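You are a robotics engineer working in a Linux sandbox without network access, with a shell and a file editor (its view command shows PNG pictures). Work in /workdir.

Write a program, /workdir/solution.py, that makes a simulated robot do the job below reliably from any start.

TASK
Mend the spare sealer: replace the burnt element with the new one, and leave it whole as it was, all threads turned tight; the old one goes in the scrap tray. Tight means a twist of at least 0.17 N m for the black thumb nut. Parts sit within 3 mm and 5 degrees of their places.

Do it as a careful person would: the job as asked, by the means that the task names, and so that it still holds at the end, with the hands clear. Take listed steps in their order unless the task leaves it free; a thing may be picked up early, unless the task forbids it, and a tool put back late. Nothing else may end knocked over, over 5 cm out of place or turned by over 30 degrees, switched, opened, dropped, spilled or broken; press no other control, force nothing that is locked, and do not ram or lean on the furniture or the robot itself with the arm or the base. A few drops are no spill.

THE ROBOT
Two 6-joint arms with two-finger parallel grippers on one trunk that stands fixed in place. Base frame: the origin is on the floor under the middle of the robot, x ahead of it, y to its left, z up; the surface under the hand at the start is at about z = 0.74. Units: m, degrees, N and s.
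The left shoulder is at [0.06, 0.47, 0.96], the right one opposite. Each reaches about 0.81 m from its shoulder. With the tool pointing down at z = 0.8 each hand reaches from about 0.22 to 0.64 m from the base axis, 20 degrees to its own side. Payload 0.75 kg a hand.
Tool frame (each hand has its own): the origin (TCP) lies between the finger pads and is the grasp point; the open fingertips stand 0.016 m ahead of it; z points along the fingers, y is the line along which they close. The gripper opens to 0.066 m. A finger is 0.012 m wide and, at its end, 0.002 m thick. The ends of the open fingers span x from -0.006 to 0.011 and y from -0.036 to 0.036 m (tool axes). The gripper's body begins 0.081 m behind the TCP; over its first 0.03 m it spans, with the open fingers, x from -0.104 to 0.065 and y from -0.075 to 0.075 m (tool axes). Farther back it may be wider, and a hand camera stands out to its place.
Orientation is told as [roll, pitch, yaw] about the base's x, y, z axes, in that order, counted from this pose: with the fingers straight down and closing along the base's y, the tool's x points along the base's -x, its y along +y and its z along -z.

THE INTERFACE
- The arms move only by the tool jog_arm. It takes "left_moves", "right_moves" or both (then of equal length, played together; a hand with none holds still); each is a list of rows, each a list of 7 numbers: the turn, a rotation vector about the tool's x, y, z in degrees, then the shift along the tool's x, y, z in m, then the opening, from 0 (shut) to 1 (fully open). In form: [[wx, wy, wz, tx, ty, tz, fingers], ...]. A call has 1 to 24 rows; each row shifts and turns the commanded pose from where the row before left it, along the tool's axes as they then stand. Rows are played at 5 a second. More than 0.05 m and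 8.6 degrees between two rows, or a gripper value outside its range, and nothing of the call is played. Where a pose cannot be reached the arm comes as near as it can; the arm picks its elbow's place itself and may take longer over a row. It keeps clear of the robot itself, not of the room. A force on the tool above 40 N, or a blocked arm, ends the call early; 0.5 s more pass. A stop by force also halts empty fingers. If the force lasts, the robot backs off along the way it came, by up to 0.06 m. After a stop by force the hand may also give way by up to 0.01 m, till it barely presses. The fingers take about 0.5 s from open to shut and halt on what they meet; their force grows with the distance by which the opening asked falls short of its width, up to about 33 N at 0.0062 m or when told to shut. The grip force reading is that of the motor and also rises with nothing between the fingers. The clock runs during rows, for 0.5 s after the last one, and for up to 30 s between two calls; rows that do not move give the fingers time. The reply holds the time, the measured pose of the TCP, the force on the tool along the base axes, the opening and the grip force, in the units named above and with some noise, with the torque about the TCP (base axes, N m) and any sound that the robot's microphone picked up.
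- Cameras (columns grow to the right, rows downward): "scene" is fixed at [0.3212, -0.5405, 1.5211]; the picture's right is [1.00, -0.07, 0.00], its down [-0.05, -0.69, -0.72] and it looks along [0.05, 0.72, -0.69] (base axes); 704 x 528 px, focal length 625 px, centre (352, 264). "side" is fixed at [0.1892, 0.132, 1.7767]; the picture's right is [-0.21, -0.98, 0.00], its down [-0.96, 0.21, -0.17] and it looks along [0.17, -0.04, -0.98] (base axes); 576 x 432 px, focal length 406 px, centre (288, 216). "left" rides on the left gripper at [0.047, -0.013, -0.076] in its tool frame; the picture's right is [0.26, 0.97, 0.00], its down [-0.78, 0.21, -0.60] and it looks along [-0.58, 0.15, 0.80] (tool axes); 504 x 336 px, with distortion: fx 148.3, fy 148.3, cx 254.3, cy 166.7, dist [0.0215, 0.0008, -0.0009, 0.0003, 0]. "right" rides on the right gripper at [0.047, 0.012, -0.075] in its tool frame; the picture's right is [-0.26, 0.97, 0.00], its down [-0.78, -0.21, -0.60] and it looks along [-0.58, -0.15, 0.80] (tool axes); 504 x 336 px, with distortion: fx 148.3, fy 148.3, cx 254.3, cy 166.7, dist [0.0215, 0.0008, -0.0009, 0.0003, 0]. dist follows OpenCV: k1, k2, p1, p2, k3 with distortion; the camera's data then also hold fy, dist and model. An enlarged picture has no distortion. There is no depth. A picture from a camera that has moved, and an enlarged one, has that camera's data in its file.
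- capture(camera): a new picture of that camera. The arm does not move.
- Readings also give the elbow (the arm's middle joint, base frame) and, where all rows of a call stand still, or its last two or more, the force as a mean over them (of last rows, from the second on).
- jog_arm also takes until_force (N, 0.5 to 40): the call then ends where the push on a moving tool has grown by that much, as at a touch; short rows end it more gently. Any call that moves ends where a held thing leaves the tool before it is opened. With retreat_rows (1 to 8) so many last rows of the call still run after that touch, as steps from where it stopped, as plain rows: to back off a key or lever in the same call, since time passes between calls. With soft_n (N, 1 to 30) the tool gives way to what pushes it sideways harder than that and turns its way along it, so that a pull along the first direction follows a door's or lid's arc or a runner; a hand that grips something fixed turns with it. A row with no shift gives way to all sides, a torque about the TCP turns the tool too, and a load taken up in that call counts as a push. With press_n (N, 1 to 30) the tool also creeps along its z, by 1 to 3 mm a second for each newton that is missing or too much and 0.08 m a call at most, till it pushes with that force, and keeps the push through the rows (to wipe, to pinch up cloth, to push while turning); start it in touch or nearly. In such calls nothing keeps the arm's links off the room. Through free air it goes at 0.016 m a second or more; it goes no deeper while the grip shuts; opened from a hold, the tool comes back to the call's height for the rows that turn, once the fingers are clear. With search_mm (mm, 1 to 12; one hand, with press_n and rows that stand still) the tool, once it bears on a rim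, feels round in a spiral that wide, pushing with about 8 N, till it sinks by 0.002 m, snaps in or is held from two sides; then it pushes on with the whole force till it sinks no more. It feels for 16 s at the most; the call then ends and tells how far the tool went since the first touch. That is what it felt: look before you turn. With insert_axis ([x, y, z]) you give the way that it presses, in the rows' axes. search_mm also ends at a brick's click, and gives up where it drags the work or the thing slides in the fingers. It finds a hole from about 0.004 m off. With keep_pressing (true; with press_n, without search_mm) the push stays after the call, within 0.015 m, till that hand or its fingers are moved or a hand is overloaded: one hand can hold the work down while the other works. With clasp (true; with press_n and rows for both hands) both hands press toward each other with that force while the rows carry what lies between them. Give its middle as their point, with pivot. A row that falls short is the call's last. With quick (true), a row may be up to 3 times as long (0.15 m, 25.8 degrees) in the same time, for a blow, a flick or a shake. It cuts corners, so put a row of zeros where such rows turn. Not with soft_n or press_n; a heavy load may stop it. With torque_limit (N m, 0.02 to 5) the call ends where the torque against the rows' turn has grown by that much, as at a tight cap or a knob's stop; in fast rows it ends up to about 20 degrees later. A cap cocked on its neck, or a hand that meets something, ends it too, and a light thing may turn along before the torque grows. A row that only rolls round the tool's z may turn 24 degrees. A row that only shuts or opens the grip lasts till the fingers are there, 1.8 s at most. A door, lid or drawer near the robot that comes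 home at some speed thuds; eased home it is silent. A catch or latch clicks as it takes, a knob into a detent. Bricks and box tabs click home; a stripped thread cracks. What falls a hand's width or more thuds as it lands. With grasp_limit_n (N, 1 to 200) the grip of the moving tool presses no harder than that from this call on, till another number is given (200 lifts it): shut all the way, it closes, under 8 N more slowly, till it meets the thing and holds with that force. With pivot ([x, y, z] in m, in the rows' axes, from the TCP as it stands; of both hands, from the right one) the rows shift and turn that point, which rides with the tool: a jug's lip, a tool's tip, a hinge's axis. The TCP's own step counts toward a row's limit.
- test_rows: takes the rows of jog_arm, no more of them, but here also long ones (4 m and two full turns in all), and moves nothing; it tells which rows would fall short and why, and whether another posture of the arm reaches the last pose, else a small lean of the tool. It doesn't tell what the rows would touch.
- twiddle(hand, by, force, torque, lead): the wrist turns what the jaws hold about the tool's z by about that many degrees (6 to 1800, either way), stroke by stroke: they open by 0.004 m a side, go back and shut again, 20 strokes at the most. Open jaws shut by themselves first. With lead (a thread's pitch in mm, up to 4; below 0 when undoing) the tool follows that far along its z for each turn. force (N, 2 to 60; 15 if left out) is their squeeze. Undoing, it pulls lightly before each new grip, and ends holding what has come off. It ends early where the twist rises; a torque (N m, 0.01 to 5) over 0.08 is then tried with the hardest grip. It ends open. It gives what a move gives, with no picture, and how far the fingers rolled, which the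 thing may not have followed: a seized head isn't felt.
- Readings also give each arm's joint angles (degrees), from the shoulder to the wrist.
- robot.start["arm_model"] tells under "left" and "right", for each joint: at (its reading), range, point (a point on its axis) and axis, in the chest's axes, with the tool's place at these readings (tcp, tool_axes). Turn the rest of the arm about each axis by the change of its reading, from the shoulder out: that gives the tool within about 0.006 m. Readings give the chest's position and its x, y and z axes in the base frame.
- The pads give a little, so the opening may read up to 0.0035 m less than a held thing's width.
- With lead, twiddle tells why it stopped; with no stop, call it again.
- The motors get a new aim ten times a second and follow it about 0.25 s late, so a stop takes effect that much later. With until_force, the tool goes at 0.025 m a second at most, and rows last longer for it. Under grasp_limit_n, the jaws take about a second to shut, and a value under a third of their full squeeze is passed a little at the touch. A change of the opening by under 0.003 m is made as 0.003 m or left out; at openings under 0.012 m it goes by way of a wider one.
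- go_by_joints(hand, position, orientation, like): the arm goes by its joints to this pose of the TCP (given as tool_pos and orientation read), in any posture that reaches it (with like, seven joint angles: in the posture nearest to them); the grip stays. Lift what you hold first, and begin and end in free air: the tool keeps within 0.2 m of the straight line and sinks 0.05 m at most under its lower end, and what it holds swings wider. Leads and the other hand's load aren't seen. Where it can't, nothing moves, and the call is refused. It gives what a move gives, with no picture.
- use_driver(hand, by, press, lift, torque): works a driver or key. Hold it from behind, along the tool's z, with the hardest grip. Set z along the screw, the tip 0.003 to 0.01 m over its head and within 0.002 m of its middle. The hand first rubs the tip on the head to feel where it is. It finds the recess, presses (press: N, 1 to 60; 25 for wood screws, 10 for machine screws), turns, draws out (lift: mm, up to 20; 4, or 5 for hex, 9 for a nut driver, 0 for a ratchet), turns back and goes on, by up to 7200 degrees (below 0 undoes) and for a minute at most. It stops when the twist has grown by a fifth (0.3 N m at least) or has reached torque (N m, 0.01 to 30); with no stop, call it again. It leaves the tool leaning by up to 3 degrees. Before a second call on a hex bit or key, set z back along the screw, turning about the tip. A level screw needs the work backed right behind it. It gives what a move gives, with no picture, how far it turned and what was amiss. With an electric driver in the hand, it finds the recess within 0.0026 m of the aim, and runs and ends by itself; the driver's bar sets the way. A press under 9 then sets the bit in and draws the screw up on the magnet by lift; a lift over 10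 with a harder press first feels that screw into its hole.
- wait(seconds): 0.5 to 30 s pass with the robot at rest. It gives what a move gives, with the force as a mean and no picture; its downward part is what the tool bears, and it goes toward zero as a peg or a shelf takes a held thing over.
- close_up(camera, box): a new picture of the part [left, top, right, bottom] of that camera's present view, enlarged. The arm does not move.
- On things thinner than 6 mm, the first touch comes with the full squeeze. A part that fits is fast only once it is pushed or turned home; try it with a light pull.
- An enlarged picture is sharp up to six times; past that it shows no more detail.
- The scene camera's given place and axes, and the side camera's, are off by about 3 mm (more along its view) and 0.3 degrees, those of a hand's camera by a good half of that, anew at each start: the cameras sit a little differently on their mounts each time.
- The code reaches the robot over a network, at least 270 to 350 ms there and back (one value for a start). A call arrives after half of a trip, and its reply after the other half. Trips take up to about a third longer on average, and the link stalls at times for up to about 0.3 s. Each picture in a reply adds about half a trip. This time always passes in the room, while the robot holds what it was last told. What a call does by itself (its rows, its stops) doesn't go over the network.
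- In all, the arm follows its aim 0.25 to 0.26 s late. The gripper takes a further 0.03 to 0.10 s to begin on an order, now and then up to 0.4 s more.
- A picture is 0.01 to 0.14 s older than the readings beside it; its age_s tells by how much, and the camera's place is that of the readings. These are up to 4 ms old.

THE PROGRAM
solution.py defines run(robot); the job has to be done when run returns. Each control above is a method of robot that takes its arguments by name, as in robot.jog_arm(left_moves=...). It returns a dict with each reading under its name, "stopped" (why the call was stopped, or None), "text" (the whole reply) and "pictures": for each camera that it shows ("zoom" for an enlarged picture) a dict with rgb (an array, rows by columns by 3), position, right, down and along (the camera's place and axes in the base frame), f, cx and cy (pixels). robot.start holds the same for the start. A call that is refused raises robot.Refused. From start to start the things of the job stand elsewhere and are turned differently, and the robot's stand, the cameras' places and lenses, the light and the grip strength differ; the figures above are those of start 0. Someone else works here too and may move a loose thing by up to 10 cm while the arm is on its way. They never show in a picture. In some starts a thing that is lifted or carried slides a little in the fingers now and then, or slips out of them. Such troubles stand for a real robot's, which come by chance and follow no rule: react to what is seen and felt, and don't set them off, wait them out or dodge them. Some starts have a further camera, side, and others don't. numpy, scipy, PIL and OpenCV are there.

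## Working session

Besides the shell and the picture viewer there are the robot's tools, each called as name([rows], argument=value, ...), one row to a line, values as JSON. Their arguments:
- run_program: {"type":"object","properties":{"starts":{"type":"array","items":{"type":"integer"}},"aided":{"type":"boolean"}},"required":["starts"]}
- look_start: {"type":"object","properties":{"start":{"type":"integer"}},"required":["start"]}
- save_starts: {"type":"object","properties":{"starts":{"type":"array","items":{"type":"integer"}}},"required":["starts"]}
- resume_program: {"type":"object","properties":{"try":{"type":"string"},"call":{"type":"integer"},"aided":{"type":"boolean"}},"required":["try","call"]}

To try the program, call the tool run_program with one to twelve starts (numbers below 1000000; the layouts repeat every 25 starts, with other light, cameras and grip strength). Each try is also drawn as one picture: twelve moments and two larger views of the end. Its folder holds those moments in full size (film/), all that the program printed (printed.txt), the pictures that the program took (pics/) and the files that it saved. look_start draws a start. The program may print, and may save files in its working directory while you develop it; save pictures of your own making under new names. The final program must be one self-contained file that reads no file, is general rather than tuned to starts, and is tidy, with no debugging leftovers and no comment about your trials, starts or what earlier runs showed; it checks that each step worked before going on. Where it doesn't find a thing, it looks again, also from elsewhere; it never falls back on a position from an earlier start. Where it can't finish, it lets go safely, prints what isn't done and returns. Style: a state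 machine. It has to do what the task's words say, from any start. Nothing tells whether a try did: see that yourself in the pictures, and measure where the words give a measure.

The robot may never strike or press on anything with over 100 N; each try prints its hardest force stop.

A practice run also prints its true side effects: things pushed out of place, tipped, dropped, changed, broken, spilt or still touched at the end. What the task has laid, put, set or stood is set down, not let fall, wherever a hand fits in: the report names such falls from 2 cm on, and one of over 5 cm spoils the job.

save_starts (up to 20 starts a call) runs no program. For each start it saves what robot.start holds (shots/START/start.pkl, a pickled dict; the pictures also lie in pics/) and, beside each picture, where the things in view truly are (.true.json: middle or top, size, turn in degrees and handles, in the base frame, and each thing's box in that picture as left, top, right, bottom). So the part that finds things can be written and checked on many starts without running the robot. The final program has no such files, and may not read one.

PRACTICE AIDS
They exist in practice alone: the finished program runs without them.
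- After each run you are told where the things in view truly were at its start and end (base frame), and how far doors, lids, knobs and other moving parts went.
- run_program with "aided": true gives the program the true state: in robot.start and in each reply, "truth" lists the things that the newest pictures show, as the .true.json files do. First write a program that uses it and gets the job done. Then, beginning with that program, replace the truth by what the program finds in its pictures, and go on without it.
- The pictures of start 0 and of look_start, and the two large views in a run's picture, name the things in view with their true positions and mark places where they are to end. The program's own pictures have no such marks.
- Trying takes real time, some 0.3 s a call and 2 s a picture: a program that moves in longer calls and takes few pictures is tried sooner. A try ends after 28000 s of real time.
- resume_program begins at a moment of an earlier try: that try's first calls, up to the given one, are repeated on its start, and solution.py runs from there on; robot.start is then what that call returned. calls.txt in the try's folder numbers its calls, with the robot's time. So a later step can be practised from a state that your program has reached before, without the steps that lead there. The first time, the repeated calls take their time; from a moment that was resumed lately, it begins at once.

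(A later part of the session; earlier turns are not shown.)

```bash
cd /workdir && cat src/a_head.py src/b_vision.py src/c_shapes.py
```

```text
"""Mend the spare sealer: nuts off, cover off, change the element, cover on, nuts tight."""
import copy
from itertools import product

import cv2
import numpy as np
from scipy.spatial.transform import Rotation

MM, DEG = 0.001, np.pi / 180
EX, EY, EZ = np.eye(3)
TABLE = 0.74
HANDS = ("left", "right")


class Trouble(Exception):
    """A step did not work; the state machine decides what to do about it."""


# ---------------------------------------------------------------- rigid motions

def unit(v):
    v = np.asarray(v, float)
    return v / (np.linalg.norm(v, axis=-1, keepdims=True) + 1e-12)


def turn(w):
    return cv2.Rodrigues(np.asarray(w, float))[0]


def frame(R=np.eye(3), p=(0, 0, 0)):
    T = np.eye(4)
    T[:3, :3], T[:3, 3] = R, p
    return T


def shift(x=0.0, y=0.0, z=0.0):
    return frame(p=(x, y, z))


def spin(w, about=(0, 0, 0)):
    R = turn(w)
    return frame(R, about - R @ about)


def twist(x):
    return frame(turn(x[3:]), x[:3])


def untwist(T):
    return np.r_[T[:3, 3], Rotation.from_matrix(T[:3, :3]).as_rotvec()]


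def flat(x, y, yaw, z=TABLE):
    return frame(turn(EZ * yaw), (x, y, z))


def inv(T):
    return frame(T[:3, :3].T, -T[:3, :3].T @ T[:3, 3])


def apply(T, P):
    return np.asarray(P) @ T[:3, :3].T + T[:3, 3]


def heading(T):
    return np.arctan2(T[1, 0], T[0, 0])


def levelled(T, z):
    return flat(*T[:2, 3], heading(T), z)


def unrolled(T):
    """The same pose with its y axis level."""
    y = unit(np.cross(EZ, T[:3, 0]))
    return frame(np.c_[T[:3, 0], y, np.cross(T[:3, 0], y)], T[:3, 3])


def gap(A, B):
    return np.linalg.norm(A[:3, 3] - B[:3, 3])


def around(T, x, y):
    """A pose and its eight neighbours at x and y mm."""
    return [T @ shift(i * x * MM, j * y * MM) for i in (0, 1, -1) for j in (0, 1, -1)]


def between(A, B, step, angle):
    """Poses on the straight way from A to B, B included."""
    d = untwist(inv(A) @ B)
    n = int(np.ceil(max(np.linalg.norm(d[:3]) / step, np.linalg.norm(d[3:]) / angle, 1)))
    return [A @ twist(d * (i + 1) / n) for i in range(n)]


def wire(box, pitch=8):
    """Points along the edges of a box (mm), in metres."""
    lo, hi = np.array(box, float)
    axes = [np.linspace(a, b, int((b - a) / pitch) + 2) for a, b in zip(lo, hi)]
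    P = np.stack(np.meshgrid(*axes), -1).reshape(-1, 3)
    return P[((P == lo) | (P == hi)).sum(1) >= 2] * MM


def pointing_down(p, yaw, lean=0.0, grip=(0, 0, 0)):
    """Tool pose with its point grip at p, its x toward yaw and the wrist leant toward that side."""
    R = turn(EZ * yaw) @ turn(EY * lean) @ np.diag([1.0, -1, -1])
    return frame(R, p - R @ grip)


# ---------------------------------------------------------------- pictures

LUM, WARM, SAT, GOLD = np.eye(4)
COOL, ANY = 0.13 * LUM - 0.4 * WARM, np.zeros(4)
WHITE, ORANGE, RED, WOOD, BLUE, BLACK = range(6)
HUES = np.array([(0.1, 0.08), (0.85, 0.5), (1.05, 0.06), (0.66, 0.4), (-0.52, -0.2)])


def sample(image, uv):
    uv = uv.astype(np.float32)
    return cv2.remap(image, uv[..., 0], uv[..., 1], cv2.INTER_LINEAR, borderMode=cv2.BORDER_REPLICATE)


class View:
    """One undistorted picture, with the maps that edges and colours are read from."""

    def __init__(self, pic):
        self.rgb = np.asarray(pic["rgb"])
        self.f, self.c = pic["f"], np.array([pic["cx"], pic["cy"]]) - 0.5
        axes = np.array([pic["right"], pic["down"], pic["along"]]).T
        self.pose = frame(Rotation.from_matrix(axes).as_matrix(), pic["position"])
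        self.size = np.array(self.rgb.shape[1::-1])
        self.smooth = cv2.GaussianBlur(self.rgb.astype(np.float32), (0, 0), 0.7)
        r, g, b = cv2.split(np.log(self.smooth + 12))
        self.maps = cv2.merge([(r + g + b) / 3, r - b, np.hypot(r - b, 1.15 * (g - (r + b) / 2)), g - b])
        self.clear = np.ones(self.rgb.shape[:2], np.uint8)

    def pixels(self, P):
        return P[..., :2] / np.maximum(P[..., 2:], MM) * self.f + self.c

    def hide(self, P, margin=2):
        """Leave out what the convex hull of these points (camera frame) covers."""
        hull = cv2.convexHull(np.clip(self.pixels(P), -2e4, 2e4).round().astype(np.int32))
        cv2.fillConvexPoly(self.clear, hull, 0)
        cv2.polylines(self.clear, [hull], True, 0, 2 * margin)

    def sees(self, uv, margin=2):
        inside = ((uv > margin) & (uv < self.size - 1 - margin)).all(-1)
        i = np.clip(uv, 0, self.size - 1).astype(int)
        return inside & (self.clear[i[..., 1], i[..., 0]] > 0)

    def colours(self, P):
        """For world points (rows by columns): how much each colour shows there, from -1 to 1; 0 if unseen."""
        P = apply(inv(self.pose), P)
        uv = self.pixels(P)
        m = sample(self.maps, uv)
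        light = np.clip((m[..., 0] - np.percentile(self.maps[::4, ::4, 0], 85) + 1.0) / 0.3, 0, 1)
        off = np.hypot(m[..., 1, None] - HUES[:, 0], 1.5 * (m[..., 3, None] - HUES[:, 1]))
        score = np.clip((0.45 - off) / 0.2, 0, 1)
        black = score[..., WHITE] * (1 - light)
        score[..., WHITE] *= light
        return np.dstack([(2 * score - 1) * (1 - black)[..., None], 2 * black - 1]) * (self.sees(uv) & (P[..., 2] > 0.02))[..., None]


def spots(xs, ys, z, colour, weight=1.0):
    """Rows of: point, the colour that it has (weight above 0) or has not, weight."""
    return np.array([(x * MM, y * MM, z * MM, colour, weight) for x in xs for y in ys])


def surround(box, colour, eye, margin, weight):
    """Spots round a box (mm) that lack its colour as seen from eye; weight is that of all together."""
    lo, hi = np.array(box, float)
    out = np.array([margin, margin, 0])
    xs, ys = [np.linspace(lo[k] - margin, hi[k] + margin, int((hi[k] - lo[k]) / 20) + 3) for k in (0, 1)]
    S = np.vstack([spots(*pair, z, colour) for z in (lo[2], hi[2]) for pair in ((xs[1:-1], ys[[0, -1]]), (xs[[0, -1]], ys[1:-1]))])
    S = unhidden(S, eye, [(lo - out / 2, hi + out / 2)], np.inf)
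    S[:, 4] = -weight / len(S)
    return S


def locate(view, pattern, centre, span, yaws, base, step, count=3):
    """The level poses at height base near centre at which a colour pattern suits the view best, as (score up to 1, pose)."""
    pad, n = int(0.21 / step), int(span / step)
    x, y = np.meshgrid(*[c + step * np.arange(-n - pad, n + pad + 1) for c in centre], indexing="ij")
    layers, scores = {}, []
    for yaw in yaws:
        T = flat(*centre, yaw, base)
        S = pattern(apply(inv(T), view.pose[:3, 3]))
        total = np.zeros((2 * n + 1, 2 * n + 1), np.float32)
        for (i, j), (z, colour, w) in zip((S[:, :3] @ T[:2, :3].T / step).round().astype(int) + pad, S[:, 2:]):
            if z not in layers:
                layers[z] = view.colours(np.dstack([x, y, 0 * x + base + z])).transpose(2, 0, 1).copy()
            total += w * layers[z][int(colour), i:i + 2 * n + 1, j:j + 2 * n + 1]
        scores.append(cv2.GaussianBlur(total, (0, 0), 0.7) / np.abs(S[:, 4]).sum())
    scores, found, apart = np.array(scores), [], int(12 * MM / step)
    for _ in range(count):
        k, i, j = np.unravel_index(scores.argmax(), scores.shape)
        found.append((float(scores[k, i, j]), flat(x[i + pad, 0], y[0, j + pad], yaws[k], base)))
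        scores[:, max(0, i - apart):i + apart + 1, max(0, j - apart):j + apart + 1] = -1
    return found


def edge(P, tangent, out, rise, weight=1.0):
    """Rows of: point, tangent, outward direction, the map that rises outward, weight."""
    parts = ((tangent, 3), (out, 3), (rise, 4), (weight, 1))
    return np.hstack([P] + [np.broadcast_to(v, (len(P), k)) for v, k in parts])


def line(a, b, out, rise, n, weight=1.0):
    a, b = np.array(a, float) * MM, np.array(b, float) * MM
    return edge(a + ((np.arange(n) + 0.5) / n)[:, None] * (b - a), unit(b - a), out, rise, weight)


def arc(centre, r, rise, n, mid=0.0, half=np.pi, weight=1.0):
    a = mid + half * ((np.arange(n) + 0.5) * 2 / n - 1)
    out = np.c_[np.cos(a), np.sin(a), 0 * a]
    return edge((np.array(centre) + r * out) * MM, np.cross(EZ, out), out, rise, weight)


def outline(box, r, eye, rise, pitch):
    """The silhouette of a box with edges rounded by r (mm), as seen from eye."""
    ends, rows = np.array(box, float) + [[r], [-r]], []
    for k, axis in enumerate(np.eye(3)):
        i, j = (k + 1) % 3, (k + 2) % 3
        for si, sj, s in np.ndindex(2, 2, 2):
            a = ends[0].copy()
            a[i], a[j] = ends[si, i], ends[sj, j]
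            d = (eye / MM - a) * (1 - axis)
            sine = min(1.0, r / np.linalg.norm(d))
            n = (2 * s - 1) * np.cross(axis, unit(d)) * np.sqrt(1 - sine ** 2) + unit(d) * sine
            if n[i] * (si - 0.5) >= 0 and n[j] * (sj - 0.5) >= 0:
                length = ends[1, k] - ends[0, k]
                rows.append(line(a + r * n, a + r * n + axis * length, n, rise, max(2, round(length / pitch))))
    return np.vstack(rows)


def unhidden(rows, eye, boxes, depth=1.0):
    """The rows whose sight lines from eye, followed to depth times their length, meet none of the boxes (mm)."""
    d = rows[:, :3] - eye + 1e-9
    for lo, hi in np.array(boxes) * MM:
        t0, t1 = (lo - eye) / d, (hi - eye) / d
        near, far = np.minimum(t0, t1).max(1), np.maximum(t0, t1).min(1)
        keep = ~((near < far) & (near < depth) & (far > 0))
        rows, d = rows[keep], d[keep]
    return rows


def match(view, T, E, reach, floor=0.09):
    """Seek each model edge within reach pixels along its normal: edges in view, places, normals, found."""
    P = apply(T, E[:, :3])
    uv = view.pixels(P)
    seen = (P[:, 2] > 0.02) & view.sees(uv)
    E, P, uv = E[seen], P[seen], uv[seen]
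    if not len(E):
        return E, uv, uv, np.zeros(0, bool)
    t = unit(view.pixels(P + 1e-4 * E[:, 3:6] @ T[:3, :3].T) - uv)
    n = np.c_[t[:, 1], -t[:, 0]]
    n *= np.sign((n * (view.pixels(P + 1e-4 * E[:, 6:9] @ T[:3, :3].T) - uv)).sum(1) + 1e-12)[:, None]
    s, i = np.arange(-reach - 2, reach + 3), np.arange(len(E))

    def profile(image, centre, s):
        at = centre[:, None] + s[None, :, None] * n[:, None]
        level = sum(sample(image, at + k * t[:, None]) for k in (-2, 0, 2)) / 3
        return (level[:, 2:] - level[:, :-2]) * view.sees(at[:, 1:-1], 0)[..., None]

    change, rise = profile(view.maps, uv, s), E[:, None, 9:13]
    slope = np.where(rise.any(-1), (change * rise).sum(-1), 0.7 * np.linalg.norm(change, axis=-1))
    mid, s = slope[:, 1:-1], s[2:-2]
    peaks = np.where((mid >= slope[:, :-2]) & (mid >= slope[:, 2:]), mid, 0)
    k = (peaks * (1 - 0.5 * (s / reach) ** 2)).argmax(1)
    uv, found = uv + s[k, None] * n, peaks[i, k] > floor
    change = profile(view.smooth, uv, np.arange(-3, 4))
    slope = (change * change[:, 2:3]).sum(-1)
    k = slope[:, 1:-1].argmax(1)
    a, b, c = slope[i, k], slope[i, k + 1], slope[i, k + 2]
    off = k - 1 + np.clip(0.5 * (c - a) / np.maximum(2 * b - a - c, 1e-6), -0.5, 0.5)
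    return E, uv + off[:, None] * n, n, found


class Fit:
    """The pose of an edge model in views of one camera place, from a guess T with covariance prior."""

    def __init__(self, views, T, model, prior, reach=8):
        self.T, self.cov, self.step = T, prior, np.zeros(6)
        weight = np.linalg.inv(prior)
        for wide in [r for r in (20, 13, 8, 5, 3) if r <= reach] + [2, 2]:
            E = model(inv(self.T)[:3, 3])
            found = [(v, max(2, round(wide * np.sqrt(v.f / 200)))) for v in views]
            found = [(v, r) + match(v, self.T, E, r) for v, r in found]
            for _ in range(4):
                A, g, self.hits, self.seen = weight.copy(), weight @ self.step, 0.0, 0.0
                for v, r, e, uv, n, ok in found:
                    self.seen += e[:, 13].sum()
                    e, uv, n = e[ok], uv[ok], n[ok]
                    P = apply(self.T, e[:, :3])
                    miss = ((v.pixels(P) - uv) * n).sum(1)
                    d = v.f / P[:, 2:] * np.c_[n, -(n * P[:, :2]).sum(1) / P[:, 2]] @ self.T[:3, :3]
                    J = np.c_[d, np.cross(e[:, :3], d)]
                    w = e[:, 13] / (1 + (miss / (0.4 * r)) ** 2) ** 2 / (0.4 * r) ** 2
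                    A, g = A + J.T @ (J * w[:, None]), g + J.T @ (w * miss)
                    self.hits += e[np.abs(miss) < 1.0, 13].sum()
                self.cov = np.linalg.inv(A)
                self.T = self.T @ twist(-self.cov @ g)
                self.step = untwist(inv(T) @ self.T)
        self.share = self.hits / max(self.seen, 1.0)


def spread(x, y, z, roll, pitch, yaw):
    """A pose covariance from standard deviations in mm and degrees."""
    return np.diag(np.array([x * MM, y * MM, z * MM, roll * DEG, pitch * DEG, yaw * DEG]) ** 2)


# ---------------------------------------------------------------- shapes, in mm
# The sealer's frame lies on the table midway between the studs, x toward its free end, y away from the robot.
# Every other thing has its frame in the middle of its underside, x along its length.

STUD_X, STUD_TOP, THREAD = 100, 78, 4.8
BODY = ((-175.1, -36, 4.6), (124.9, 36, 48))
CHEEKS = ((-176, -26, 48), (-142, 26, 113))
PRESS_ARM = ((-300, -18, 100), (-140, 18, 360))
LABELS = ((-35.2, 64.6, 12.8, 38.8), (-146, -115.8, 13.8, 35.7))
NUT = ((-12, -12, 0), (12, 12, 14))
COVER = ((-109, -10, 0), (109, 10, 9))
ELEMENT = ((-109, -7, 0), (109, 7, 5))
REST = ((-70, -60, 0), (70, 60, 16))
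RAILS = (((-65.3, -60, 0), (-55, 60, 16)), ((55, -60, 0), (65.3, 60, 16)))
TRAY = ((-135, -37.5, 0), (135, 37.5, 26))
NUT_SEAT, COVER_SEAT, ELEMENT_SEAT = 66.5, 57.5, 60
OPENING = 66


def body_pattern(eye):
    top = np.vstack([spots(range(-130, 121, 25), (-29, 29), 47, WHITE), spots((119,), (-24, 24), 47, WHITE, 3)])
    end = unhidden(np.vstack([spots((137,), (-24, -8, 8, 24), z, WHITE, -1.5) for z in (0, 47)]), eye, [BODY], np.inf)
    return np.vstack([unhidden(top, eye, [((-112, -10, 48), (112, 10, 67))]), end, surround(BODY, WHITE, eye, 12, 24)])


def rest_pattern(eye):
    return np.vstack([spots((-45, -15, 15, 45), (-20, 0, 20, 52), 5, WOOD), spots((-60, 60), (-55, -20, 0, 20, 55), 16, WOOD),
                      surround(REST, WOOD, eye, 9, 26)])


def tray_pattern(eye):
    return np.vstack([spots(np.linspace(-127, 127, 9), (-30, 0, 30), 26, RED), surround(TRAY, RED, eye, 9, 27)])


def strip_pattern(box, colour, plates):
    """plates: whether the metal ends show the strip's colour (1) or not (-1)."""
    def pattern(eye):
        top = box[1][2]
        return np.vstack([spots(range(-60, 61, 20), (-4, 4), top, colour), spots((-85, 85), (-4, 4), top, colour, 2),
                          spots((-96, 96), (-4, 4), top, colour, 2 * plates), surround(box, colour, eye, 7, 24)])
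    return pattern


def nut_pattern(eye):
    return np.vstack([spots((-6, 6), (-6, 6), 14, BLACK), spots((-8, 8), (0,), 14, BLACK), spots((0,), (-8, 8), 14, BLACK),
                      surround(NUT, BLACK, eye, 6, 8)])


def body_edges(eye):
    E = [outline(BODY, 5.2, eye, SAT, 5)]
    y = BODY[0][1]
    if eye[1] < (y - 10) * MM:
        for x0, x1, z0, z1 in LABELS:
            E += [line((x0, y, z0), (x1, y, z0), -EZ, LUM, 8), line((x0, y, z1), (x1, y, z1), EZ, LUM, 8),
                  line((x0, y, z0), (x0, y, z1), -EX, LUM, 5), line((x1, y, z0), (x1, y, z1), EX, LUM, 5)]
    return unhidden(np.vstack(E), eye, [((-110, -10, 48), (110, 10, 67))])


def stud_edges(eye):
    """The stud's frame lies on the table under it."""
    side = np.cross(EZ, unit(eye * (1, 1, 0)))
    E = [line(s * 2.52 * side + 68 * EZ, s * 2.52 * side + 75.5 * EZ, s * side, ANY, 6) for s in (-1, 1)]
    return np.vstack(E + [arc((0, 0, STUD_TOP), 1.6, ANY, 4, np.arctan2(-eye[1], -eye[0]), 0.9)])


def nut_edges(eye):
    away = np.arctan2(-eye[1], -eye[0])
    half = np.pi - np.arccos(min(1.0, 11.4 * MM / np.hypot(*eye[:2])))
    return np.vstack([arc((0, 0, 14), 3.9, -GOLD, 16), arc((0, 0, 13.7), 11.6, ANY, 16, away, half, 0.5)])


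def flanks(eye, half, bottom, top):
    """y and z of the two long edges that bound a bar as seen from eye."""
    return [(side * half, top if side * eye[1] < half * MM else bottom) for side in (-1, 1)]


def strip_edges(eye, lines, plate, joint, end):
    """A strip: lines (y, z, map, weight) along its middle part, and the metal plates, with the map and weight of their joints and ends."""
    half, _, top = plate
    E = [line((-85, y, z), (85, y, z), np.sign(y) * EY, rise, 34, w) for y, z, rise, w in lines]
    for e in (-1, 1):
        E += [line((e * x, -half, top), (e * x, half, top), e * EX, rise, 8, w) for x, rise, w in ((90.9, *joint), (109.1, *end))]
        E += [line((e * 91, y, z), (e * 109, y, z), np.sign(y) * EY, ANY, 6) for y, z in flanks(eye, *plate)]
    return np.vstack(E)


def cover_edges(eye):
    return strip_edges(eye, [(y, 9, -1.5 * GOLD, 1) for y in (-9.62, 9.62)], (9.85, 7.5, 9), (-WARM, 3), (ANY, 1))


def element_edges(band, joint):
    """band: the y of the heating band's edges where these are clear; joint: the weight of the plates' joints."""
    def edges(eye):
        lines = [(y, z, ANY, 1) for y, z in flanks(eye, 6.9, 0, 5)] + [(y, 5, WARM + LUM, 0.4) for y in band]
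        return strip_edges(eye, lines, (7, 0, 5), (GOLD, joint), (-1.5 * GOLD, 2))
    return edges


def rest_edges(eye):
    boxes = (((-70, -60, 0), (70, 60, 5)),) + RAILS
    E = np.vstack([outline(box, 0.3, eye, COOL, 6) for box in boxes])
    return unhidden(E, eye, np.array(boxes) + [[0.7], [-0.7]], np.inf)


def tray_edges(eye):
    """Its foot lies in shadow and counts less; its short ends count more."""
    E = outline(TRAY, 4, eye, COOL, 8)
    E[:, 13] = np.where(E[:, 2] < 10 * MM, 0.3, 1) * np.where(E[:, 3] == 0, 2, 1)
    return E


def placed(model, T):
    """An edge model, put at the pose T of another frame."""
    def edges(eye):
        E = model(apply(inv(T), eye)).copy()
        E[:, :9] = (E[:, :9].reshape(-1, 3) @ T[:3, :3].T).reshape(-1, 9)
        E[:, :3] += T[:3, 3]
        return E
    return edges


def finger_edges(width):
    """The outline of the fingers' ends, in the tool frame."""
    E = []
    for s in (-1, 1):
        y = s * (width / 2 - 0.1)
        a, b, c = np.array([(8.9, y + s * 1.7, 15.5), (8.9, y, 15.5), (-1.1, y, 15.4)])
        front, rear = np.array([(0.161, s * 0.543, -1), (-0.369, s * 0.104, -1)])
        E += [line(a + front, a + 16 * front, EX, ANY, 12), line(b - EX, c + EX, EZ, ANY, 10),
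              line(c + rear, c + 16 * rear, -EX, ANY, 12)]
    return np.vstack(E)


def finger_corners(width, side):
    """Corners of one finger's hull, in the tool frame."""
    P = np.array([(8.9, 0, 15.5), (8.9, 1.8, 15.5), (-1.1, 0, 15.5), (-1.1, 1.8, 15.5), (13, 17, -12), (20, 26, -38),
                  (25, 26, -48), (23, 6, -52), (-23, 6.5, -44), (-26, 9, -52), (-26, 24, -52), (24, 26, -68),
                  (20, 9, -68), (-20, 10, -68), (-20, 24, -68)], float)
    return (P + (0, width / 2, 0)) * (MM, side * MM, MM)
```

```bash
cd /workdir && cat src/d_arm.py; cat mk.py; cat dev/ev.py dev/snap.py dev/t2.py | head -150
```

```text
# ---------------------------------------------------------------- the arms

def read_pose(position, angles):
    return frame(Rotation.from_euler("xyz", angles, degrees=True).as_matrix() * (-1, 1, -1), position)


class Chain:
    """The six joints of one arm; angles in radians."""

    SAG = np.array([0, 1.54, 1.42, 5.0, 3.5, 0]) * DEG
    PLAY = np.array([0.23, 0.12, 0.19, 0.11, 0.11, 0.29]) * DEG
    DRAG = np.array([0, 0.79, 0.68, 0, 0, 0]) * DEG

    def __init__(self, start, hand):
        model = start["arm_model"][hand]
        self.used = [i for i, a in enumerate(model["axis"]) if np.linalg.norm(a) > 0.5]
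        chest = frame(np.array(start["chest axes"]).T, start["chest position"])
        self.at = np.array(model["at"])[self.used] * DEG
        self.range = np.array(model["range"])[self.used] * DEG
        self.points = apply(chest, np.array(model["point"])[self.used])
        self.axes = unit(np.array(model["axis"])[self.used] @ chest[:3, :3].T)
        self.tool = chest @ frame(Rotation.from_matrix(np.array(model["tool_axes"]).T).as_matrix(), model["tcp"])
        self.shoulder = self.points[1]

    def links(self, q):
        T, axes, points = np.eye(4), [], []
        for axis, point, angle in zip(self.axes, self.points, q - self.at):
            axes.append(T[:3, :3] @ axis)
            points.append(apply(T, point))
            T = T @ spin(axis * angle, point)
        return T @ self.tool, np.array(axes), np.array(points)

    def pose(self, q):
        return self.links(q)[0]

    def trail(self, q):
        """By how much each joint sags under gravity, and the play that friction gives it to either side."""
        T, axes, points = self.links(q)
        masses = ((0.5, 1, (points[1] + points[2]) / 2), (0.7, 3, (points[2] + points[4]) / 2), (1.0, 5, apply(T, -0.11 * EZ)))
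        load = sum(m * np.cross(axes, at - points)[:, 2] * (np.arange(6) <= last) for m, last, at in masses)
        return self.SAG * load, self.PLAY + self.DRAG * np.abs(load)

    def solve(self, goal, q):
        """Joint angles near q for this pose, and whether they reach it."""
        for _ in range(30):
            T, axes, points = self.links(q)
            miss = np.r_[goal[:3, 3] - T[:3, 3], cv2.Rodrigues(goal[:3, :3] @ T[:3, :3].T)[0].ravel()]
            if np.abs(miss).max() < 2e-5:
                return q, True
            J = np.vstack([np.cross(axes, T[:3, 3] - points).T, axes.T])
            d = np.linalg.solve(J.T @ J + 1e-6 * np.eye(6), J.T @ miss)
            q = q + d * min(1.0, 0.6 / np.abs(d).max())
        return q, False

    def posture(self, goal, offsets):
        """Joint readings for this pose with the elbow up, and the degrees to spare at the tightest joint (below 0: none)."""
        wrist = apply(goal, -0.2 * EZ) - self.shoulder
        beyond = (np.linalg.norm(wrist) - 0.61) / MM
        if beyond > 0:
            return None, -10 - beyond / 5
        toward = np.arctan2(wrist[1], wrist[0])
        roll = (heading(goal) - toward) % (2 * np.pi) - np.pi
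        up = np.sign(self.axes[0, 2])
        q, solved = self.solve(goal, np.array([up * toward, 0.5, 1.2, 0, 1.3, -up * roll]))
        q -= offsets
        spare = min(*(q - self.range[:, 0]), *(self.range[:, 1] - q), (q[2] - 18 * DEG) / 2, q[4] - 7 * DEG) / DEG if solved else -10
        return q if spare > 0 else None, spare


class Arm:
    """One arm. Poses are true ones: the readings corrected by what the hand's camera has shown.

    Friction lets each joint trail its command, so the command is led by that play in the joint's direction.
    """

    def __init__(self, link, hand):
        self.link, self.hand, self.side = link, hand, 1 if hand == "left" else -1
        self.chain = Chain(link.state, hand)
        self.error = np.zeros(12)
        self.told_mount = inv(self.chain.tool) @ View(link.robot.start["pictures"][hand]).pose
        self.mount = self.told_mount
        self.home = pointing_down(np.array([0.22, 0.52 * self.side, 1.0]), np.pi)
        self.opening, self.load = self.width, None
        self.aim, self.way, self.bias = self.joints, np.zeros(6), np.zeros(6)
        self.command = self.order()

    def anchor(self):
        """Rows are relative, so give the arm one absolute command: to stay where it is."""
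        self.aim, self.way = self.joints, np.zeros(6)
        T = self.order()
        position = T[:3, 3].round(4)
        angles = Rotation.from_matrix(T[:3, :3] * (-1, 1, -1)).as_euler("xyz", degrees=True).round(1)
        self.link.call("go_by_joints", hand=self.hand, position=position.tolist(), orientation=angles.tolist(),
                       like=self.reading("joint angles").tolist())
        self.command = read_pose(position, angles)

    def order(self):
        """The command that holds the joints at their aim."""
        sag, play = self.chain.trail(self.aim)
        T = self.chain.pose(self.aim + sag + self.way * play)
        return frame(turn(self.bias[3:]) @ T[:3, :3], T[:3, 3] + self.bias[:3])

    def reading(self, name):
        return np.array(self.link.state[f"{self.hand}_{name}"])

    @property
    def width(self):
        return float(self.reading("grip_width")) / MM

    @property
    def joints(self):
        T = read_pose(self.reading("tool_pos"), self.reading("orientation"))
        return self.chain.solve(T, self.reading("joint angles")[self.chain.used] * DEG)[0]

    def pose_at(self, q, error=None):
        error = self.error if error is None else error
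        return self.chain.pose(q + error[:6]) @ twist(error[6:])

    @property
    def pose(self):
        return self.pose_at(self.joints)

    def posture(self, T):
        """Joint angles for this true pose, or None, and the degrees to spare."""
        return self.chain.posture(T @ inv(twist(self.error[6:])), self.error[:6])

    def joints_for(self, poses):
        path, q = [], self.aim + self.error[:6]
        for T in poses:
            q, solved = self.chain.solve(T @ inv(twist(self.error[6:])), q)
            if not solved:
                raise Trouble(f"the {self.hand} hand cannot reach there")
            path.append(q - self.error[:6])
        return path

    def row(self, q, opening):
        self.way = np.clip(self.way + 8 * (q - self.aim) / self.chain.trail(q)[1], -1, 1)
        self.aim, self.opening = q, opening
        d = untwist(inv(self.command) @ self.order())
        w, t = (d[3:] / DEG).round(2), d[:3].round(4)
        self.command = self.command @ twist(np.r_[t, w * DEG])
        return [*w.tolist(), *t.tolist(), float(np.clip(opening / OPENING, 0, 1))]

    def play_rows(self, steps, **options):
        """Play (joints, opening in mm) steps; returns why the robot stopped early, if it did."""
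        for i in range(0, len(steps), 24):
            rows = [self.row(q, opening) for q, opening in steps[i:i + 24]]
            reply = self.link.call("jog_arm", **{self.hand + "_moves": rows}, **options)
            if reply["stopped"] or "out of reach" in reply["text"]:
                self.anchor()
                return reply["stopped"] or "out of reach"
        return None

    def sweep(self, postures, pace=30):
        """Joint angles that run evenly through these postures, pace mm a row at the most."""
        path = []
        for a, b in zip(postures, postures[1:]):
            poses = [self.chain.pose(a + (b - a) * s) for s in np.linspace(0, 1, 5)]
            d = np.array([untwist(inv(A) @ B) for A, B in zip(poses, poses[1:])])
            n = int(4 * max(np.linalg.norm(d[:, :3], axis=1).max() / (pace * MM), np.linalg.norm(d[:, 3:], axis=1).max() / (6.5 * DEG))) + 1
            path += [a + (b - a) * (i + 1) / n for i in range(n)]
        return path

    def learn(self):
        """After a move through free air: go on from where the joints are, and put what they missed by down to bias."""
        q = self.joints
        T, axes, points = self.chain.links(q)
        short, play = self.aim - q, self.chain.trail(q)[1]
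        way = np.where(np.abs(self.way) == 1, self.way, np.clip(self.way + short / play, -1, 1))
        rest = short - (way - self.way) * play
        self.bias += 0.2 * np.r_[rest @ np.cross(axes, T[:3, 3] - points), rest @ axes]
        self.aim, self.way = q, way

    def follow(self, path, opening=None, hold=1, free=True, **options):
        """Go through these joint angles; False if a torque limit among the options cut that short."""
        opening = self.opening if opening is None else opening
        stopped = self.play_rows([(q, opening) for q in path + path[-1:] * hold], **options)
        if stopped and not ("torque_limit" in options and "torque" in stopped):
            raise Trouble(f"the {self.hand} hand was {stopped}")
        if free and gap(self.pose, self.pose_at(self.aim)) > 22 * MM:
            self.anchor()
            raise Trouble(f"the {self.hand} hand is held back")
        if free:
            self.learn()
        return not stopped

    def move(self, *goals, pace=10, **how):
        """Straight lines through the goals, pace mm a row."""
        poses = [self.pose_at(self.aim)]
        for T in goals:
            poses += between(poses[-1], T, pace * MM, 6.5 * DEG)
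        return self.follow(self.joints_for(poses[1:]), **how)

    def grip(self, opening):
        self.play_rows([(self.aim, opening)] * 2)

    def settle(self, T, points=((0, 0, 0.012),), within=1.0, tries=5):
        """Correct until these points of the tool lie within so many mm of where T puts them (height counts half)."""
        for n in range(tries + 1):
            miss = np.linalg.norm((apply(self.pose, points) - apply(T, points)) * (1, 1, 0.5), axis=1).max() / MM
            if miss < within * (1 + 0.15 * n) or n == tries:
                return miss
            self.move(T, pace=5)

    def look(self, points=()):
        """The hand camera's whole view, then a close-up of each of these points that it shows."""
        whole = np.array([504.0, 336])
        views = [self.view(np.r_[0, 0, whole])]
        for point in points:
            P = apply(inv(views[0].pose), point)
            centre, size = views[0].pixels(P), whole / np.clip(32 * P[2], 1.5, 6)
            if views[0].sees(centre + np.array([(0, 0), (-6, 0), (6, 0), (0, -6), (0, 6)])).any():
                corner = np.clip(centre - size / 2, 0, whole - size)
                views.append(self.view(np.r_[corner, corner + size]))
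        return views

    def view(self, box):
        view = self.link.picture(self.hand, box)
        view.joints = self.chain.solve(view.pose @ inv(self.told_mount), self.joints)[0]
        view.pose = self.pose_at(view.joints) @ self.mount
        for side in (-1, 1):
            view.hide(apply(inv(self.mount), finger_corners(self.width, side)))
        return view

    def fit_mount(self):
        """Find the camera's true place on the hand from the outline of the fingertips."""
        guesses, cov = [inv(T) for T in around(self.told_mount, 2, 2)], spread(2.5, 2.5, 2.5, 0.02, 0.02, 0.02)
        for opening in (20, OPENING):
            self.grip(opening)
            self.link.call("wait", seconds=0.5)
            view = self.link.picture(self.hand, (189, 110, 315, 194))
            fit = max((Fit([view], T, lambda eye: finger_edges(self.width), cov) for T in guesses), key=lambda each: each.share)
            if fit.share < 0.7:
                return False
            guesses, cov = [fit.T], fit.cov
        self.mount = inv(fit.T)
        return True


class Link:
    """The robot and its latest readings."""

    def __init__(self, robot):
        self.robot, self.state = robot, dict(robot.start)
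        self.fixed = {name: pic["rgb"].shape[1::-1] for name, pic in robot.start["pictures"].items() if name not in HANDS}

    def call(self, control, **arguments):
        try:
            reply = getattr(self.robot, control)(**arguments)
        except self.robot.Refused as why:
            raise Trouble(f"{control} was refused: {why}")
        self.state.update(reply)
        return reply

    def picture(self, camera, box):
        return View(self.call("close_up", camera=camera, box=[float(v) for v in box])["pictures"]["zoom"])
#!/usr/bin/env python
"""mk.py [run call] [extra.py] [stop=..]: build the debug solution, optionally resuming from a snapshot"""
import sys,glob,pickle,base64,os
src=''.join(open(f).read() for f in sorted(glob.glob('/workdir/src/*.py')))
a=sys.argv[1:]
if a[:1]==['final']: open('/workdir/solution.py','w').write(''.join(l for l in src.splitlines(True) if not l.strip().startswith('say('))); sys.exit()
src+=open('/workdir/dev/debug.py').read()
if a and a[0].startswith('runs/'):
    d=pickle.load(open(f'{a[0]}/snap{int(a[1]):04d}.pkl','rb')); st=a[0]+'/start.pkl'
    if not os.path.exists(st): st=sorted(glob.glob('runs/*_'+a[0].split('_')[-1]+'/start.pkl'))[-1]
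    d.update(pickle.load(open(st,'rb')))
    src+=f"\nSNAP_N={int(a[1])}\nSNAP={base64.b64encode(pickle.dumps(d))!r}\n"; a=a[2:]
for x in a:
    src+=f"\nDBG['{x.split('=')[0]}']={x.split('=')[1]}\n" if '=' in x else '\n'+open(x).read()
open('/workdir/solution.py','w').write(src); compile(src,'s','exec')
exec(open('/workdir/dev/snap.py').read())
import functools
@functools.lru_cache(None)
def rundata(run):
    log,fits,_=pickle.load(open(run+'/log.pkl','rb')); ns=[l[0] for l in log if l[1]=='close_up']
    fs=sorted(glob.glob(run+'/pics/*_zoom.png'),key=lambda f:int(os.path.basename(f).split('_')[0])); return fits,dict(zip(ns,fs))
def viewsof(run,f):
    V=[]
    for n,c in zip(f['n'],f['clear']):
        v=View(load(rundata(run)[1][n])); v.pose=f['pose']; v.clear=cv2.imdecode(c,0); V.append(v)
    return V
def cases(pattern,name):
    for run in sorted(glob.glob('runs/'+pattern)):
        for f in rundata(run)[0]:
            if f['name']==name and all(n in rundata(run)[1] for n in f['n']): yield run,f
exec(open('/workdir/dev/t2.py').read())
def restore(run,n):
    d=pickle.load(open(f'{run}/snap{n:04d}.pkl','rb')); job=Job(FakeRobot(0)); s=job.scene; T=[s.sealer,s.rest,s.tray]+s.parts; H=[None]+job.arms+T
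    st=pickle.load(open(sorted(glob.glob('runs/*_'+run.split('_')[-1]+'/start.pkl'))[-1],'rb')); state=dict(job.link.state,arm_model=st['arm_model'])
    state.update(pickle.load(open(run+'/log.pkl','rb'))[0][0][3])
    for a in job.arms: a.chain=Chain(state,a.hand)
    s.bearings.x,s.bearings.P,s.bearings.seen_at=d['x'],d['P'],d['seen']
    for t,(h,l) in zip(T,d['things']): t.holder,t.local=H[h],l
    for a,v in zip(job.arms,d['arms']): a.__dict__.update(v); a.load=H[v['load']]
    job.tasks=[(H[a],H[b]) for a,b in d['tasks']] if 'tasks' in d else job.tasks[len(job.tasks)-d['left']:]; job.arm=job.arms[d['arm']]; return job
exec(open('/workdir/dev/t1.py').read())
for f in('d_arm','e_scene','f_room','g_job'): exec(open(f'/workdir/src/{f}.py').read())
class FakeRobot:
    def go_by_joints(s,**k): return {}
    def __init__(s,n): s.start=pickle.load(open(f'shots/{n}/start.pkl','rb'))
def tp(s,name,dz):
    for c in('side','scene'):
        for t in json.load(open(f'shots/{s}/pics/000_{c}.true.json'))['things']:
            if t['name']==name and 'centre' in t: return flat(*t['centre'][:2],(t['yaw']%180-180)*DEG,TABLE+dz*MM)
def world(n):
    J=Job(FakeRobot(n)); S=J.scene; S.bearings.begin(sealer_true(n))
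    S.rest.put(tp(n,'strip rest',0)); S.tray.put(tp(n,'scrap tray',0)); S.new.put(tp(n,'new element',16),S.rest); return J
np.set_printoptions(precision=1,suppress=True,linewidth=200)
```

```bash
cd /workdir && dev/tt.sh 026; cat dev/s.sh dev/tt.sh dev/q.sh dev/tr.sh; cat dev/debug.py
```

```text
== 12: [511] cover did not go onto its studs|
== 13: [405] scrap tray ?|[414] scrap tray ?|[423] scrap tray ?|[457] burnt element ?|
== 14: [738] front nut did not go onto its studs|
== 15: [397] right hand was stopped in row 5 (right hand): held thing left tool; |[472] sealer ?|
== 16: [439] right hand was stopped in row 7 (right hand): held thing left tool; |
== 17: 
== 18: [350] rear nut ?|[415] rear nut is not to be found|[477] rear nut is not to be found|[537] rear nut is not to be found|[596] rear nut is not to be found|[654] rear nut is not to be found|[716] rear nut is not to be found|[779] rear nut is not to be found|[841] rear nut is not to be found|[902] rear nut is not to be found|
== 19: [520] left hand was stopped in row 6 (left hand): held thing left tool; |
== 20: 
== 21: [697] front nut ?|
== 22: 
== 23: [426] scrap tray ?|[504] right hand was stopped in row 12 (right hand): held thing left tool; |
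#!/bin/bash
# s.sh run a b [width]: log lines of calls a..b
awk -v a=$2 -v b=$3 '{n=substr($1,2,length($1)-2)+0} n>=a && n<=b' runs/$1/dbg.txt | sed 's/ corr.* S (/ S(/; s/   / /; s/np.float64//g; s/\([0-9]\.[0-9][0-9]\)[0-9]*/\1/g' | cut -c1-${4:-200}
#!/bin/bash
for d in runs/$1_start*; do echo "== ${d##*start}: $(grep -E 'TROUBLE|Traceback' $d/dbg.txt | sed 's/TROUBLE //; s/the commanded pose is now the measured one//; s/the //g; s/is not where it was/?/' | cut -c1-80 | head -12 | tr '\n' '|')"; done
#!/bin/bash
# q.sh run a b what: states, troubles, sightings and the truth of one thing
dev/s.sh $1 $2 $3 400 | grep -v -E "sight|track|!!" | sed -E "s/truth.*($4 \([^)]*\) [^ ]* [^ ;]*).*/truth \1/; s/ sd \([^)]*\)//; s/ \[\(.*\)\]//" | awk '{k=$0; sub(/^\[[0-9]*\]/,"",k); if($2=="truth"){if(k==l)next; l=k} print}' | cut -c1-130
#!/bin/bash
# tr.sh run before after [nth]: context round a TROUBLE
n=$(grep -v "truth" $1/dbg.txt | grep -n TROUBLE | sed -n "${4:-1}p" | cut -d: -f1)
grep -v "truth" $1/dbg.txt | sed -n "$((n-$2)),$((n+$3))p" | sed 's/ corr.* S (/ S(/; s/   / /' | cut -c1-170

# ---- development hooks
import pickle, time, os
np.set_printoptions(precision=2, suppress=True, linewidth=170)
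DBG = dict(n=0, k=0, log=[], fits=[])
DBG['f'] = open('dbg.txt', 'w', buffering=1)
def say(*a): print(f"[{DBG['n']}]", *a, file=DBG['f'])
def truth(name): return [t for t in DBG.get('truth', []) if name in t['name']]
_call = Link.call
def call(self, control, **k):
    r = _call(self, control, **k); DBG['n'] += 1
    if r.get('truth') and r.get('pictures'): DBG['truth'] = r['truth']
    DBG['log'].append((DBG['n'], control, k, {a: b for a, b in r.items() if a not in ('pictures', 'text', 'truth')}))
    if r.get('stopped') or 'out of reach' in r['text'] or 'sound' in r['text']: say('  !!', r.get('stopped'), [l for l in r['text'].split('\n') if not l.startswith(('left_', 'right_', 'chest', 'time_s')) and 'joints allow' not in l])
    return r
Link.call = call
_picture = Link.picture
def picture(self, camera, box):
    v = _picture(self, camera, box); v.n = DBG['n']; v.camera = camera; v.told = v.pose.copy(); return v
Link.picture = picture
def overlay(v, T, E, img=None):
    img = (255 * (v.rgb / 255.) ** .75).astype(np.uint8) if img is None else img
    e, uv, n, ok = match(v, T, E, 2)
    p = v.pixels(apply(T, e[:, :3])); good = ok & (np.abs(((p - uv) * n).sum(1)) < 1)
    for a, m, g in zip(p, n, good):
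        t = np.array([-m[1], m[0]]) * 1.2
        cv2.line(img, tuple(((a - t) * 16).astype(int).tolist()), tuple(((a + t) * 16).astype(int).tolist()), (0, 255, 0) if g else (255, 0, 255), 1, cv2.LINE_AA, 4)
    return img
_fit = Fit.__init__
def fit_init(self, views, T, model, prior, *a, **k):
    _fit(self, views, T, model, prior, *a, **k); DBG['k'] += 1
    name = getattr(model, '__name__', 'm')
    self.dbg = (views, model, name); DBG['last'] = self
def save_fit(self, tag):
    views, model, name = self.dbg; name = tag
    DBG['fits'].append(dict(name=name, n=[v.n for v in views], T=self.T, share=self.share, hits=self.hits, pose=views[0].pose.copy(), clear=[cv2.imencode('.png', v.clear)[1] for v in views]))
    E = model(inv(self.T)[:3, 3]); im = np.hstack([cv2.resize(overlay(v, self.T, E), (504, 332)) for v in views])
    cv2.putText(im, f"{views[0].n} {name} {self.share:.2f} {self.hits:.0f}", (4, 14), 0, 0.5, (255, 255, 0), 1)
    cv2.imwrite(f"fit{views[0].n:04d}_{tag.split()[0]}.jpg", im[..., ::-1], [1, 88])
Fit.__init__ = fit_init
def mmdeg(x): return np.r_[x[:3] / MM, x[3:] / DEG]
_sight = Bearings.sight
def sight(self, arm, views, model, guess=None):
    before = inv(self.sealer.pose) @ arm.pose
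    ok = _sight(self, arm, views, model, guess); f = DBG['last']; after = inv(self.sealer.pose) @ arm.pose
    save_fit(f, 'sealer'); say('  sight', arm.hand, ok, f'{f.share:.2f} {f.hits:.0f} corr', r1((after[:3, 3] - before[:3, 3]) / MM), r1(untwist(after @ inv(before))[3:] / DEG), 'S', r1(self.x[24:] / [MM, MM, DEG]))
    return ok
Bearings.sight = sight
DBG['joints'] = []
_follow = Arm.follow
def follow(self, path, opening=None, hold=1, free=True, **k):
    out = _follow(self, path, opening, hold, False, **k); q = self.joints
    DBG['joints'].append((self.hand, free, q, self.chain.solve(self.command, q)[0], self.way.copy(), self.aim.copy()))
    if free: self.learn()
    A, B = self.pose_at(q), self.pose_at(path[-1])
    if DBG.get('moves'): say('  move', self.hand, len(path), 'miss', (apply(A, (0, 0, .012)) - apply(B, (0, 0, .012))) / MM, untwist(A @ inv(B))[3:] / DEG, 'q', (q / DEG).round())
    return out
Arm.follow = follow
def dump(): pickle.dump((DBG['log'], DBG['fits'], DBG['joints']), open('log.pkl', 'wb'))

def r1(x): return '(' + ' '.join(f'{v:.1f}' for v in x) + ')'
_sfit = Scene.fit
def sfit(self, thing, views, guesses, prior, *a):
    made = []; init = Fit.__init__
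    def spy(f, *a, **k): init(f, *a, **k); made.append(f)
    Fit.__init__ = spy
    try: out = _sfit(self, thing, views, guesses, prior, *a)
    finally: Fit.__init__ = init
    if not made: say('  see', thing.name, 'no guesses'); return out
    f = max(made, key=lambda f: f.hits * f.share); save_fit(f, thing.name); P = views[0].pose @ f.T
    say('  see', thing.name, 'held' if isinstance(thing.holder, Arm) else '', out is not None, f'{f.share:.2f} {f.hits:.0f} n{made.index(f)}/{len(made)} moved', r1(mmdeg(untwist(inv(guesses[0]) @ P))), 'sd', r1(mmdeg(np.sqrt(np.diag(f.cov)))[:3]), 'onS', r1((inv(self.sealer.pose) @ P)[:3, 3] / MM))
    return out
Scene.fit = sfit
_stand = Scene.fit_stand
def fit_stand(self, stand, views, guesses):
    T = stand.pose; _stand(self, stand, views, guesses); f = DBG['last']; d = mmdeg(untwist(inv(T) @ stand.pose))
    if (np.abs(d).max() > 2.5 or DBG.get('target') is stand):
        save_fit(f, stand.name); say('  track', stand.name, stand.seen, f'{f.share:.2f} {f.hits:.0f} moved', r1(d[[0, 1, 5]]), 'onS', r1((inv(self.sealer.pose) @ stand.pose)[:2, 3] / MM))
Scene.fit_stand = fit_stand
_watch = Scene.watch
def watch(self, arm, thing, *a): DBG['target'] = thing; return _watch(self, arm, thing, *a)
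Scene.watch = watch
_print = print
def print(*a, **k):
    if k: return _print(*a, **k)
    if a[0].startswith(('Done', 'Traceback')) or 'Error' in a[0] or (a[0].startswith('Not done') and not DBG.get('told')): _print(*a); DBG['told'] = 1
def brief(): return '; '.join(f"{t['name'].split()[-1] if 'element' not in t['name'] else t['name'][:3]} {r1(np.array(t['centre']) / MM)} {t.get('yaw')} {t.get('tilt')}" for t in DBG.get('truth', []) if 'centre' in t and any(k in t['name'] for k in ('nut', 'cover', 'element')))
def snapshot(job):
    s = job.scene; T = [s.sealer, s.rest, s.tray] + s.parts; H = [None] + job.arms + T
    return dict(x=s.bearings.x, P=s.bearings.P, seen=s.bearings.seen_at, things=[(H.index(t.holder), t.local) for t in T], tasks=[(H.index(a), H.index(b)) for a, b in job.tasks], tight=[H.index(t) for t in job.tight], arm=job.arms.index(job.arm),
                arms=[dict(mount=a.mount, told_mount=a.told_mount, error=a.error, opening=a.opening, bias=a.bias, aim=a.aim, way=a.way, command=a.command, load=H.index(a.load)) for a in job.arms], missing=[H.index(t) for t in job.missing])
def wrap(name):
    f = getattr(Job, name)
    def g(self):
        say('STATE', name, [(p.name, g.name) for p, g in self.tasks[:1]], f"t={self.link.state['time_s']:.0f}")
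        if self.surveyed and not self.uncalibrated: pickle.dump(snapshot(self), open(f"snap{DBG['n']:04d}.pkl", 'wb'))
        if name == DBG.get('stop') or len(self.tasks) == DBG.get('stop'): raise KeyboardInterrupt
        try: f(self)
        except Trouble as e: say('TROUBLE', e); raise
        finally:
            if DBG.get('truth'): say('  truth', brief())
    g.__name__ = name; setattr(Job, name, g)
for name in 'survey calibrate search undo draw_up take set_down fit tighten back_off finish'.split():
    if hasattr(Job, name): wrap(name)
def run(robot):
    import traceback
    try:
        if 'SNAP' in globals():
            import base64
            d = pickle.loads(base64.b64decode(SNAP)); DBG['n'] = SNAP_N
            robot.start['arm_model'] = d['arm_model']; keep = Arm.anchor; Arm.anchor = lambda self: None
            robot.start['pictures'] = {**{k: dict(v, rgb=np.zeros(v['rgb'], np.uint8)) for k, v in d['pictures'].items()}}
            job = Job(robot); Arm.anchor = keep; s = job.scene; T = [s.sealer, s.rest, s.tray] + s.parts; H = [None] + job.arms + T
            s.bearings.x, s.bearings.P, s.bearings.seen_at = d['x'], d['P'], d['seen']
            for t, (h, l) in zip(T, d['things']): t.holder, t.local = H[h], l
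            for a, v in zip(job.arms, d['arms']): a.__dict__.update(v); a.load = H[v['load']]
            job.tasks = [(H[a], H[b]) for a, b in d['tasks']] if 'tasks' in d else job.tasks[len(job.tasks) - d['left']:]; job.tight = [H[i] for i in d.get('tight', [])]; job.arm = job.arms[d['arm']]; job.surveyed, job.uncalibrated, job.missing = True, [], [H[i] for i in d['missing']]
        else:
            pickle.dump(dict(arm_model=robot.start['arm_model'], pictures={k: dict(v, rgb=v['rgb'].shape) for k, v in robot.start['pictures'].items()}), open('start.pkl', 'wb'))
            job = Job(robot)
        (EXPERIMENT if 'EXPERIMENT' in globals() else Job.run)(job)
    except KeyboardInterrupt: pass
    except Exception: say(traceback.format_exc()); print(traceback.format_exc()[-400:])
    finally: dump(); say('END')
```

```bash
cd /workdir && dev/s.sh 026_start13 395 470 170
```

```text
[400] sight right True 0.96 218 S(459.6 -44.4 -93.9)
[400] see cover  True 0.92 249 n0/1 moved (0.7 -0.6 -0.4 0.1 0.1 -0.5) sd (0.0 0.1 0.2) onS (-79.2 -80.8 15.6)
[400] STATE draw_up [('burnt element', 'scrap tray')] t=714
[402] sight right True 1.00 18 S(459.7 -44.1 -93.9)
[402] track scrap tray True 0.77 61 moved (0.0 0.0 0.0) onS (20.3 125.1)
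[405] sight right False 1.00 7 S(459.7 -44.1 -93.9)
[405] track scrap tray False 0.24 14 moved (0.0 0.0 0.0) onS (20.3 125.1)
[405] TROUBLE the scrap tray is not where it was
[405] STATE back_off [('burnt element', 'scrap tray')] t=723
[407] STATE search [('burnt element', 'scrap tray')] t=728
[409] sight right False 0.00 0 S(459.7 -44.1 -93.9)
[409] see scrap tray  True 0.90 62 n0/1 moved (-1.1 2.6 1.1 0.0 0.1 -1.7) sd (0.3 0.2 0.2) onS (19.4 123.7 1.1)
[409] STATE draw_up [('burnt element', 'scrap tray')] t=730
[411] sight right True 0.90 56 S(459.6 -44.0 -93.9)
[411] track scrap tray True 0.21 14 moved (0.0 0.0 0.0) onS (19.5 123.8)
[414] sight right False 1.00 8 S(459.6 -44.0 -93.9)
[414] track scrap tray False 0.25 14 moved (0.0 0.0 0.0) onS (19.5 123.8)
[414] TROUBLE the scrap tray is not where it was
[414] STATE back_off [('burnt element', 'scrap tray')] t=736
[416] STATE search [('burnt element', 'scrap tray')] t=740
[418] sight right True 0.87 47 S(459.5 -44.0 -94.0)
[418] see scrap tray  True 0.91 65 n0/1 moved (-0.3 4.1 1.3 0.1 0.0 -0.4) sd (0.4 0.3 0.2) onS (19.5 124.0 1.3)
[418] STATE draw_up [('burnt element', 'scrap tray')] t=743
[420] sight right True 1.00 17 S(459.6 -43.8 -93.9)
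[420] track scrap tray True 0.18 14 moved (0.0 0.0 0.0) onS (19.7 124.0)
[423] sight right False 1.00 9 S(459.6 -43.8 -93.9)
[423] track scrap tray False 0.24 14 moved (0.0 0.0 0.0) onS (19.7 124.0)
[423] TROUBLE the scrap tray is not where it was
[423] STATE back_off [('burnt element', 'scrap tray')] t=749
[425] STATE search [('burnt element', 'scrap tray')] t=753
[427] sight right True 0.91 50 S(459.5 -44.0 -94.0)
[427] see scrap tray  True 0.95 68 n0/1 moved (-0.4 3.9 1.0 0.0 0.0 -2.0) sd (0.4 0.3 0.2) onS (19.2 123.9 1.0)
[427] STATE take [('burnt element', 'scrap tray')] t=755
[431] sight right True 0.90 175 S(459.5 -43.8 -94.0)
[431] see burnt element  True 0.95 212 n0/1 moved (0.1 0.0 -0.3 0.5 0.3 0.0) sd (0.1 0.1 0.5) onS (0.1 0.0 59.7)
[435] sight right True 0.82 96 S(459.5 -43.9 -94.0)
[435] see burnt element  True 0.94 166 n0/1 moved (0.2 0.1 -0.2 0.4 0.1 0.1) sd (0.2 0.1 0.4) onS (0.2 0.1 59.5)
[443] see burnt element held True 0.86 128 n6/18 moved (0.1 -0.1 -0.8 0.2 -0.2 0.4) sd (1.1 0.1 0.7) onS (-1.3 1.7 92.9)
[443] STATE set_down [('burnt element', 'scrap tray')] t=776
[446] see burnt element held True 0.86 131 n13/18 moved (-1.2 0.3 -0.1 -0.2 -0.2 -0.1) sd (1.3 0.1 0.7) onS (29.9 131.5 140.4)
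[446] sight right True 0.96 48 S(459.6 -43.9 -93.9)
[446] track scrap tray True 0.78 25 moved (-0.0 0.1 -0.6) onS (19.6 124.8)
[450] see burnt element held True 0.85 127 n0/18 moved (1.1 -0.3 1.6 -0.2 -0.5 -0.1) sd (1.2 0.1 0.6) onS (32.3 129.6 43.7)
[450] sight right False 0.64 21 S(459.6 -43.9 -93.9)
[450] track scrap tray True 1.00 33 moved (-0.4 -0.8 0.9) onS (19.1 124.0)
[457] sight right True 0.91 20 S(459.7 -43.9 -93.9)
[457] see burnt element  False 0.88 37 n10/16 moved (18.0 0.8 0.7 -0.0 0.1 -0.4) sd (5.0 0.6 2.3) onS (46.4 133.7 4.7)
[457] TROUBLE the burnt element is not where it was
[457] STATE back_off [('burnt element', 'scrap tray')] t=797
[458] STATE search [('burnt element', 'scrap tray')] t=799
[460] sight right True 0.99 68 S(459.3 -43.9 -94.0)
[460] see scrap tray  True 0.91 72 n0/1 moved (-2.0 2.8 0.3 -0.0 0.0 -2.5) sd (0.4 0.4 0.2) onS (19.4 123.8 0.3)
[460] STATE search [('burnt element', 'scrap tray')] t=803
[462] sight right True 1.00 52 S(459.4 -44.0 -94.0)
[462] see burnt element  True 0.69 102 n0/3 moved (-0.6 15.9 -12.2 -1.0 0.2 -1.0) sd (0.8 0.6 0.5) onS (29.4 131.7 3.8)
[465] sight right True 1.00 52 S(459.4 -44.0 -94.0)
[465] see burnt element  True 0.82 213 n0/15 moved (0.2 -0.5 0.4 0.4 0.0 0.1) sd (0.2 0.2 0.1) onS (29.6 131.3 4.2)
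[465] STATE take [('new element', 'sealer')] t=805
[469] sight right True 0.99 82 S(459.4 -44.2 -93.9)
[469] see new element  True 0.96 301 n0/1 moved (-0.9 -0.1 -0.3 -0.1 -0.5 0.1) sd (0.1 0.1 0.8) onS (-89.0 -161.0 15.7)
```

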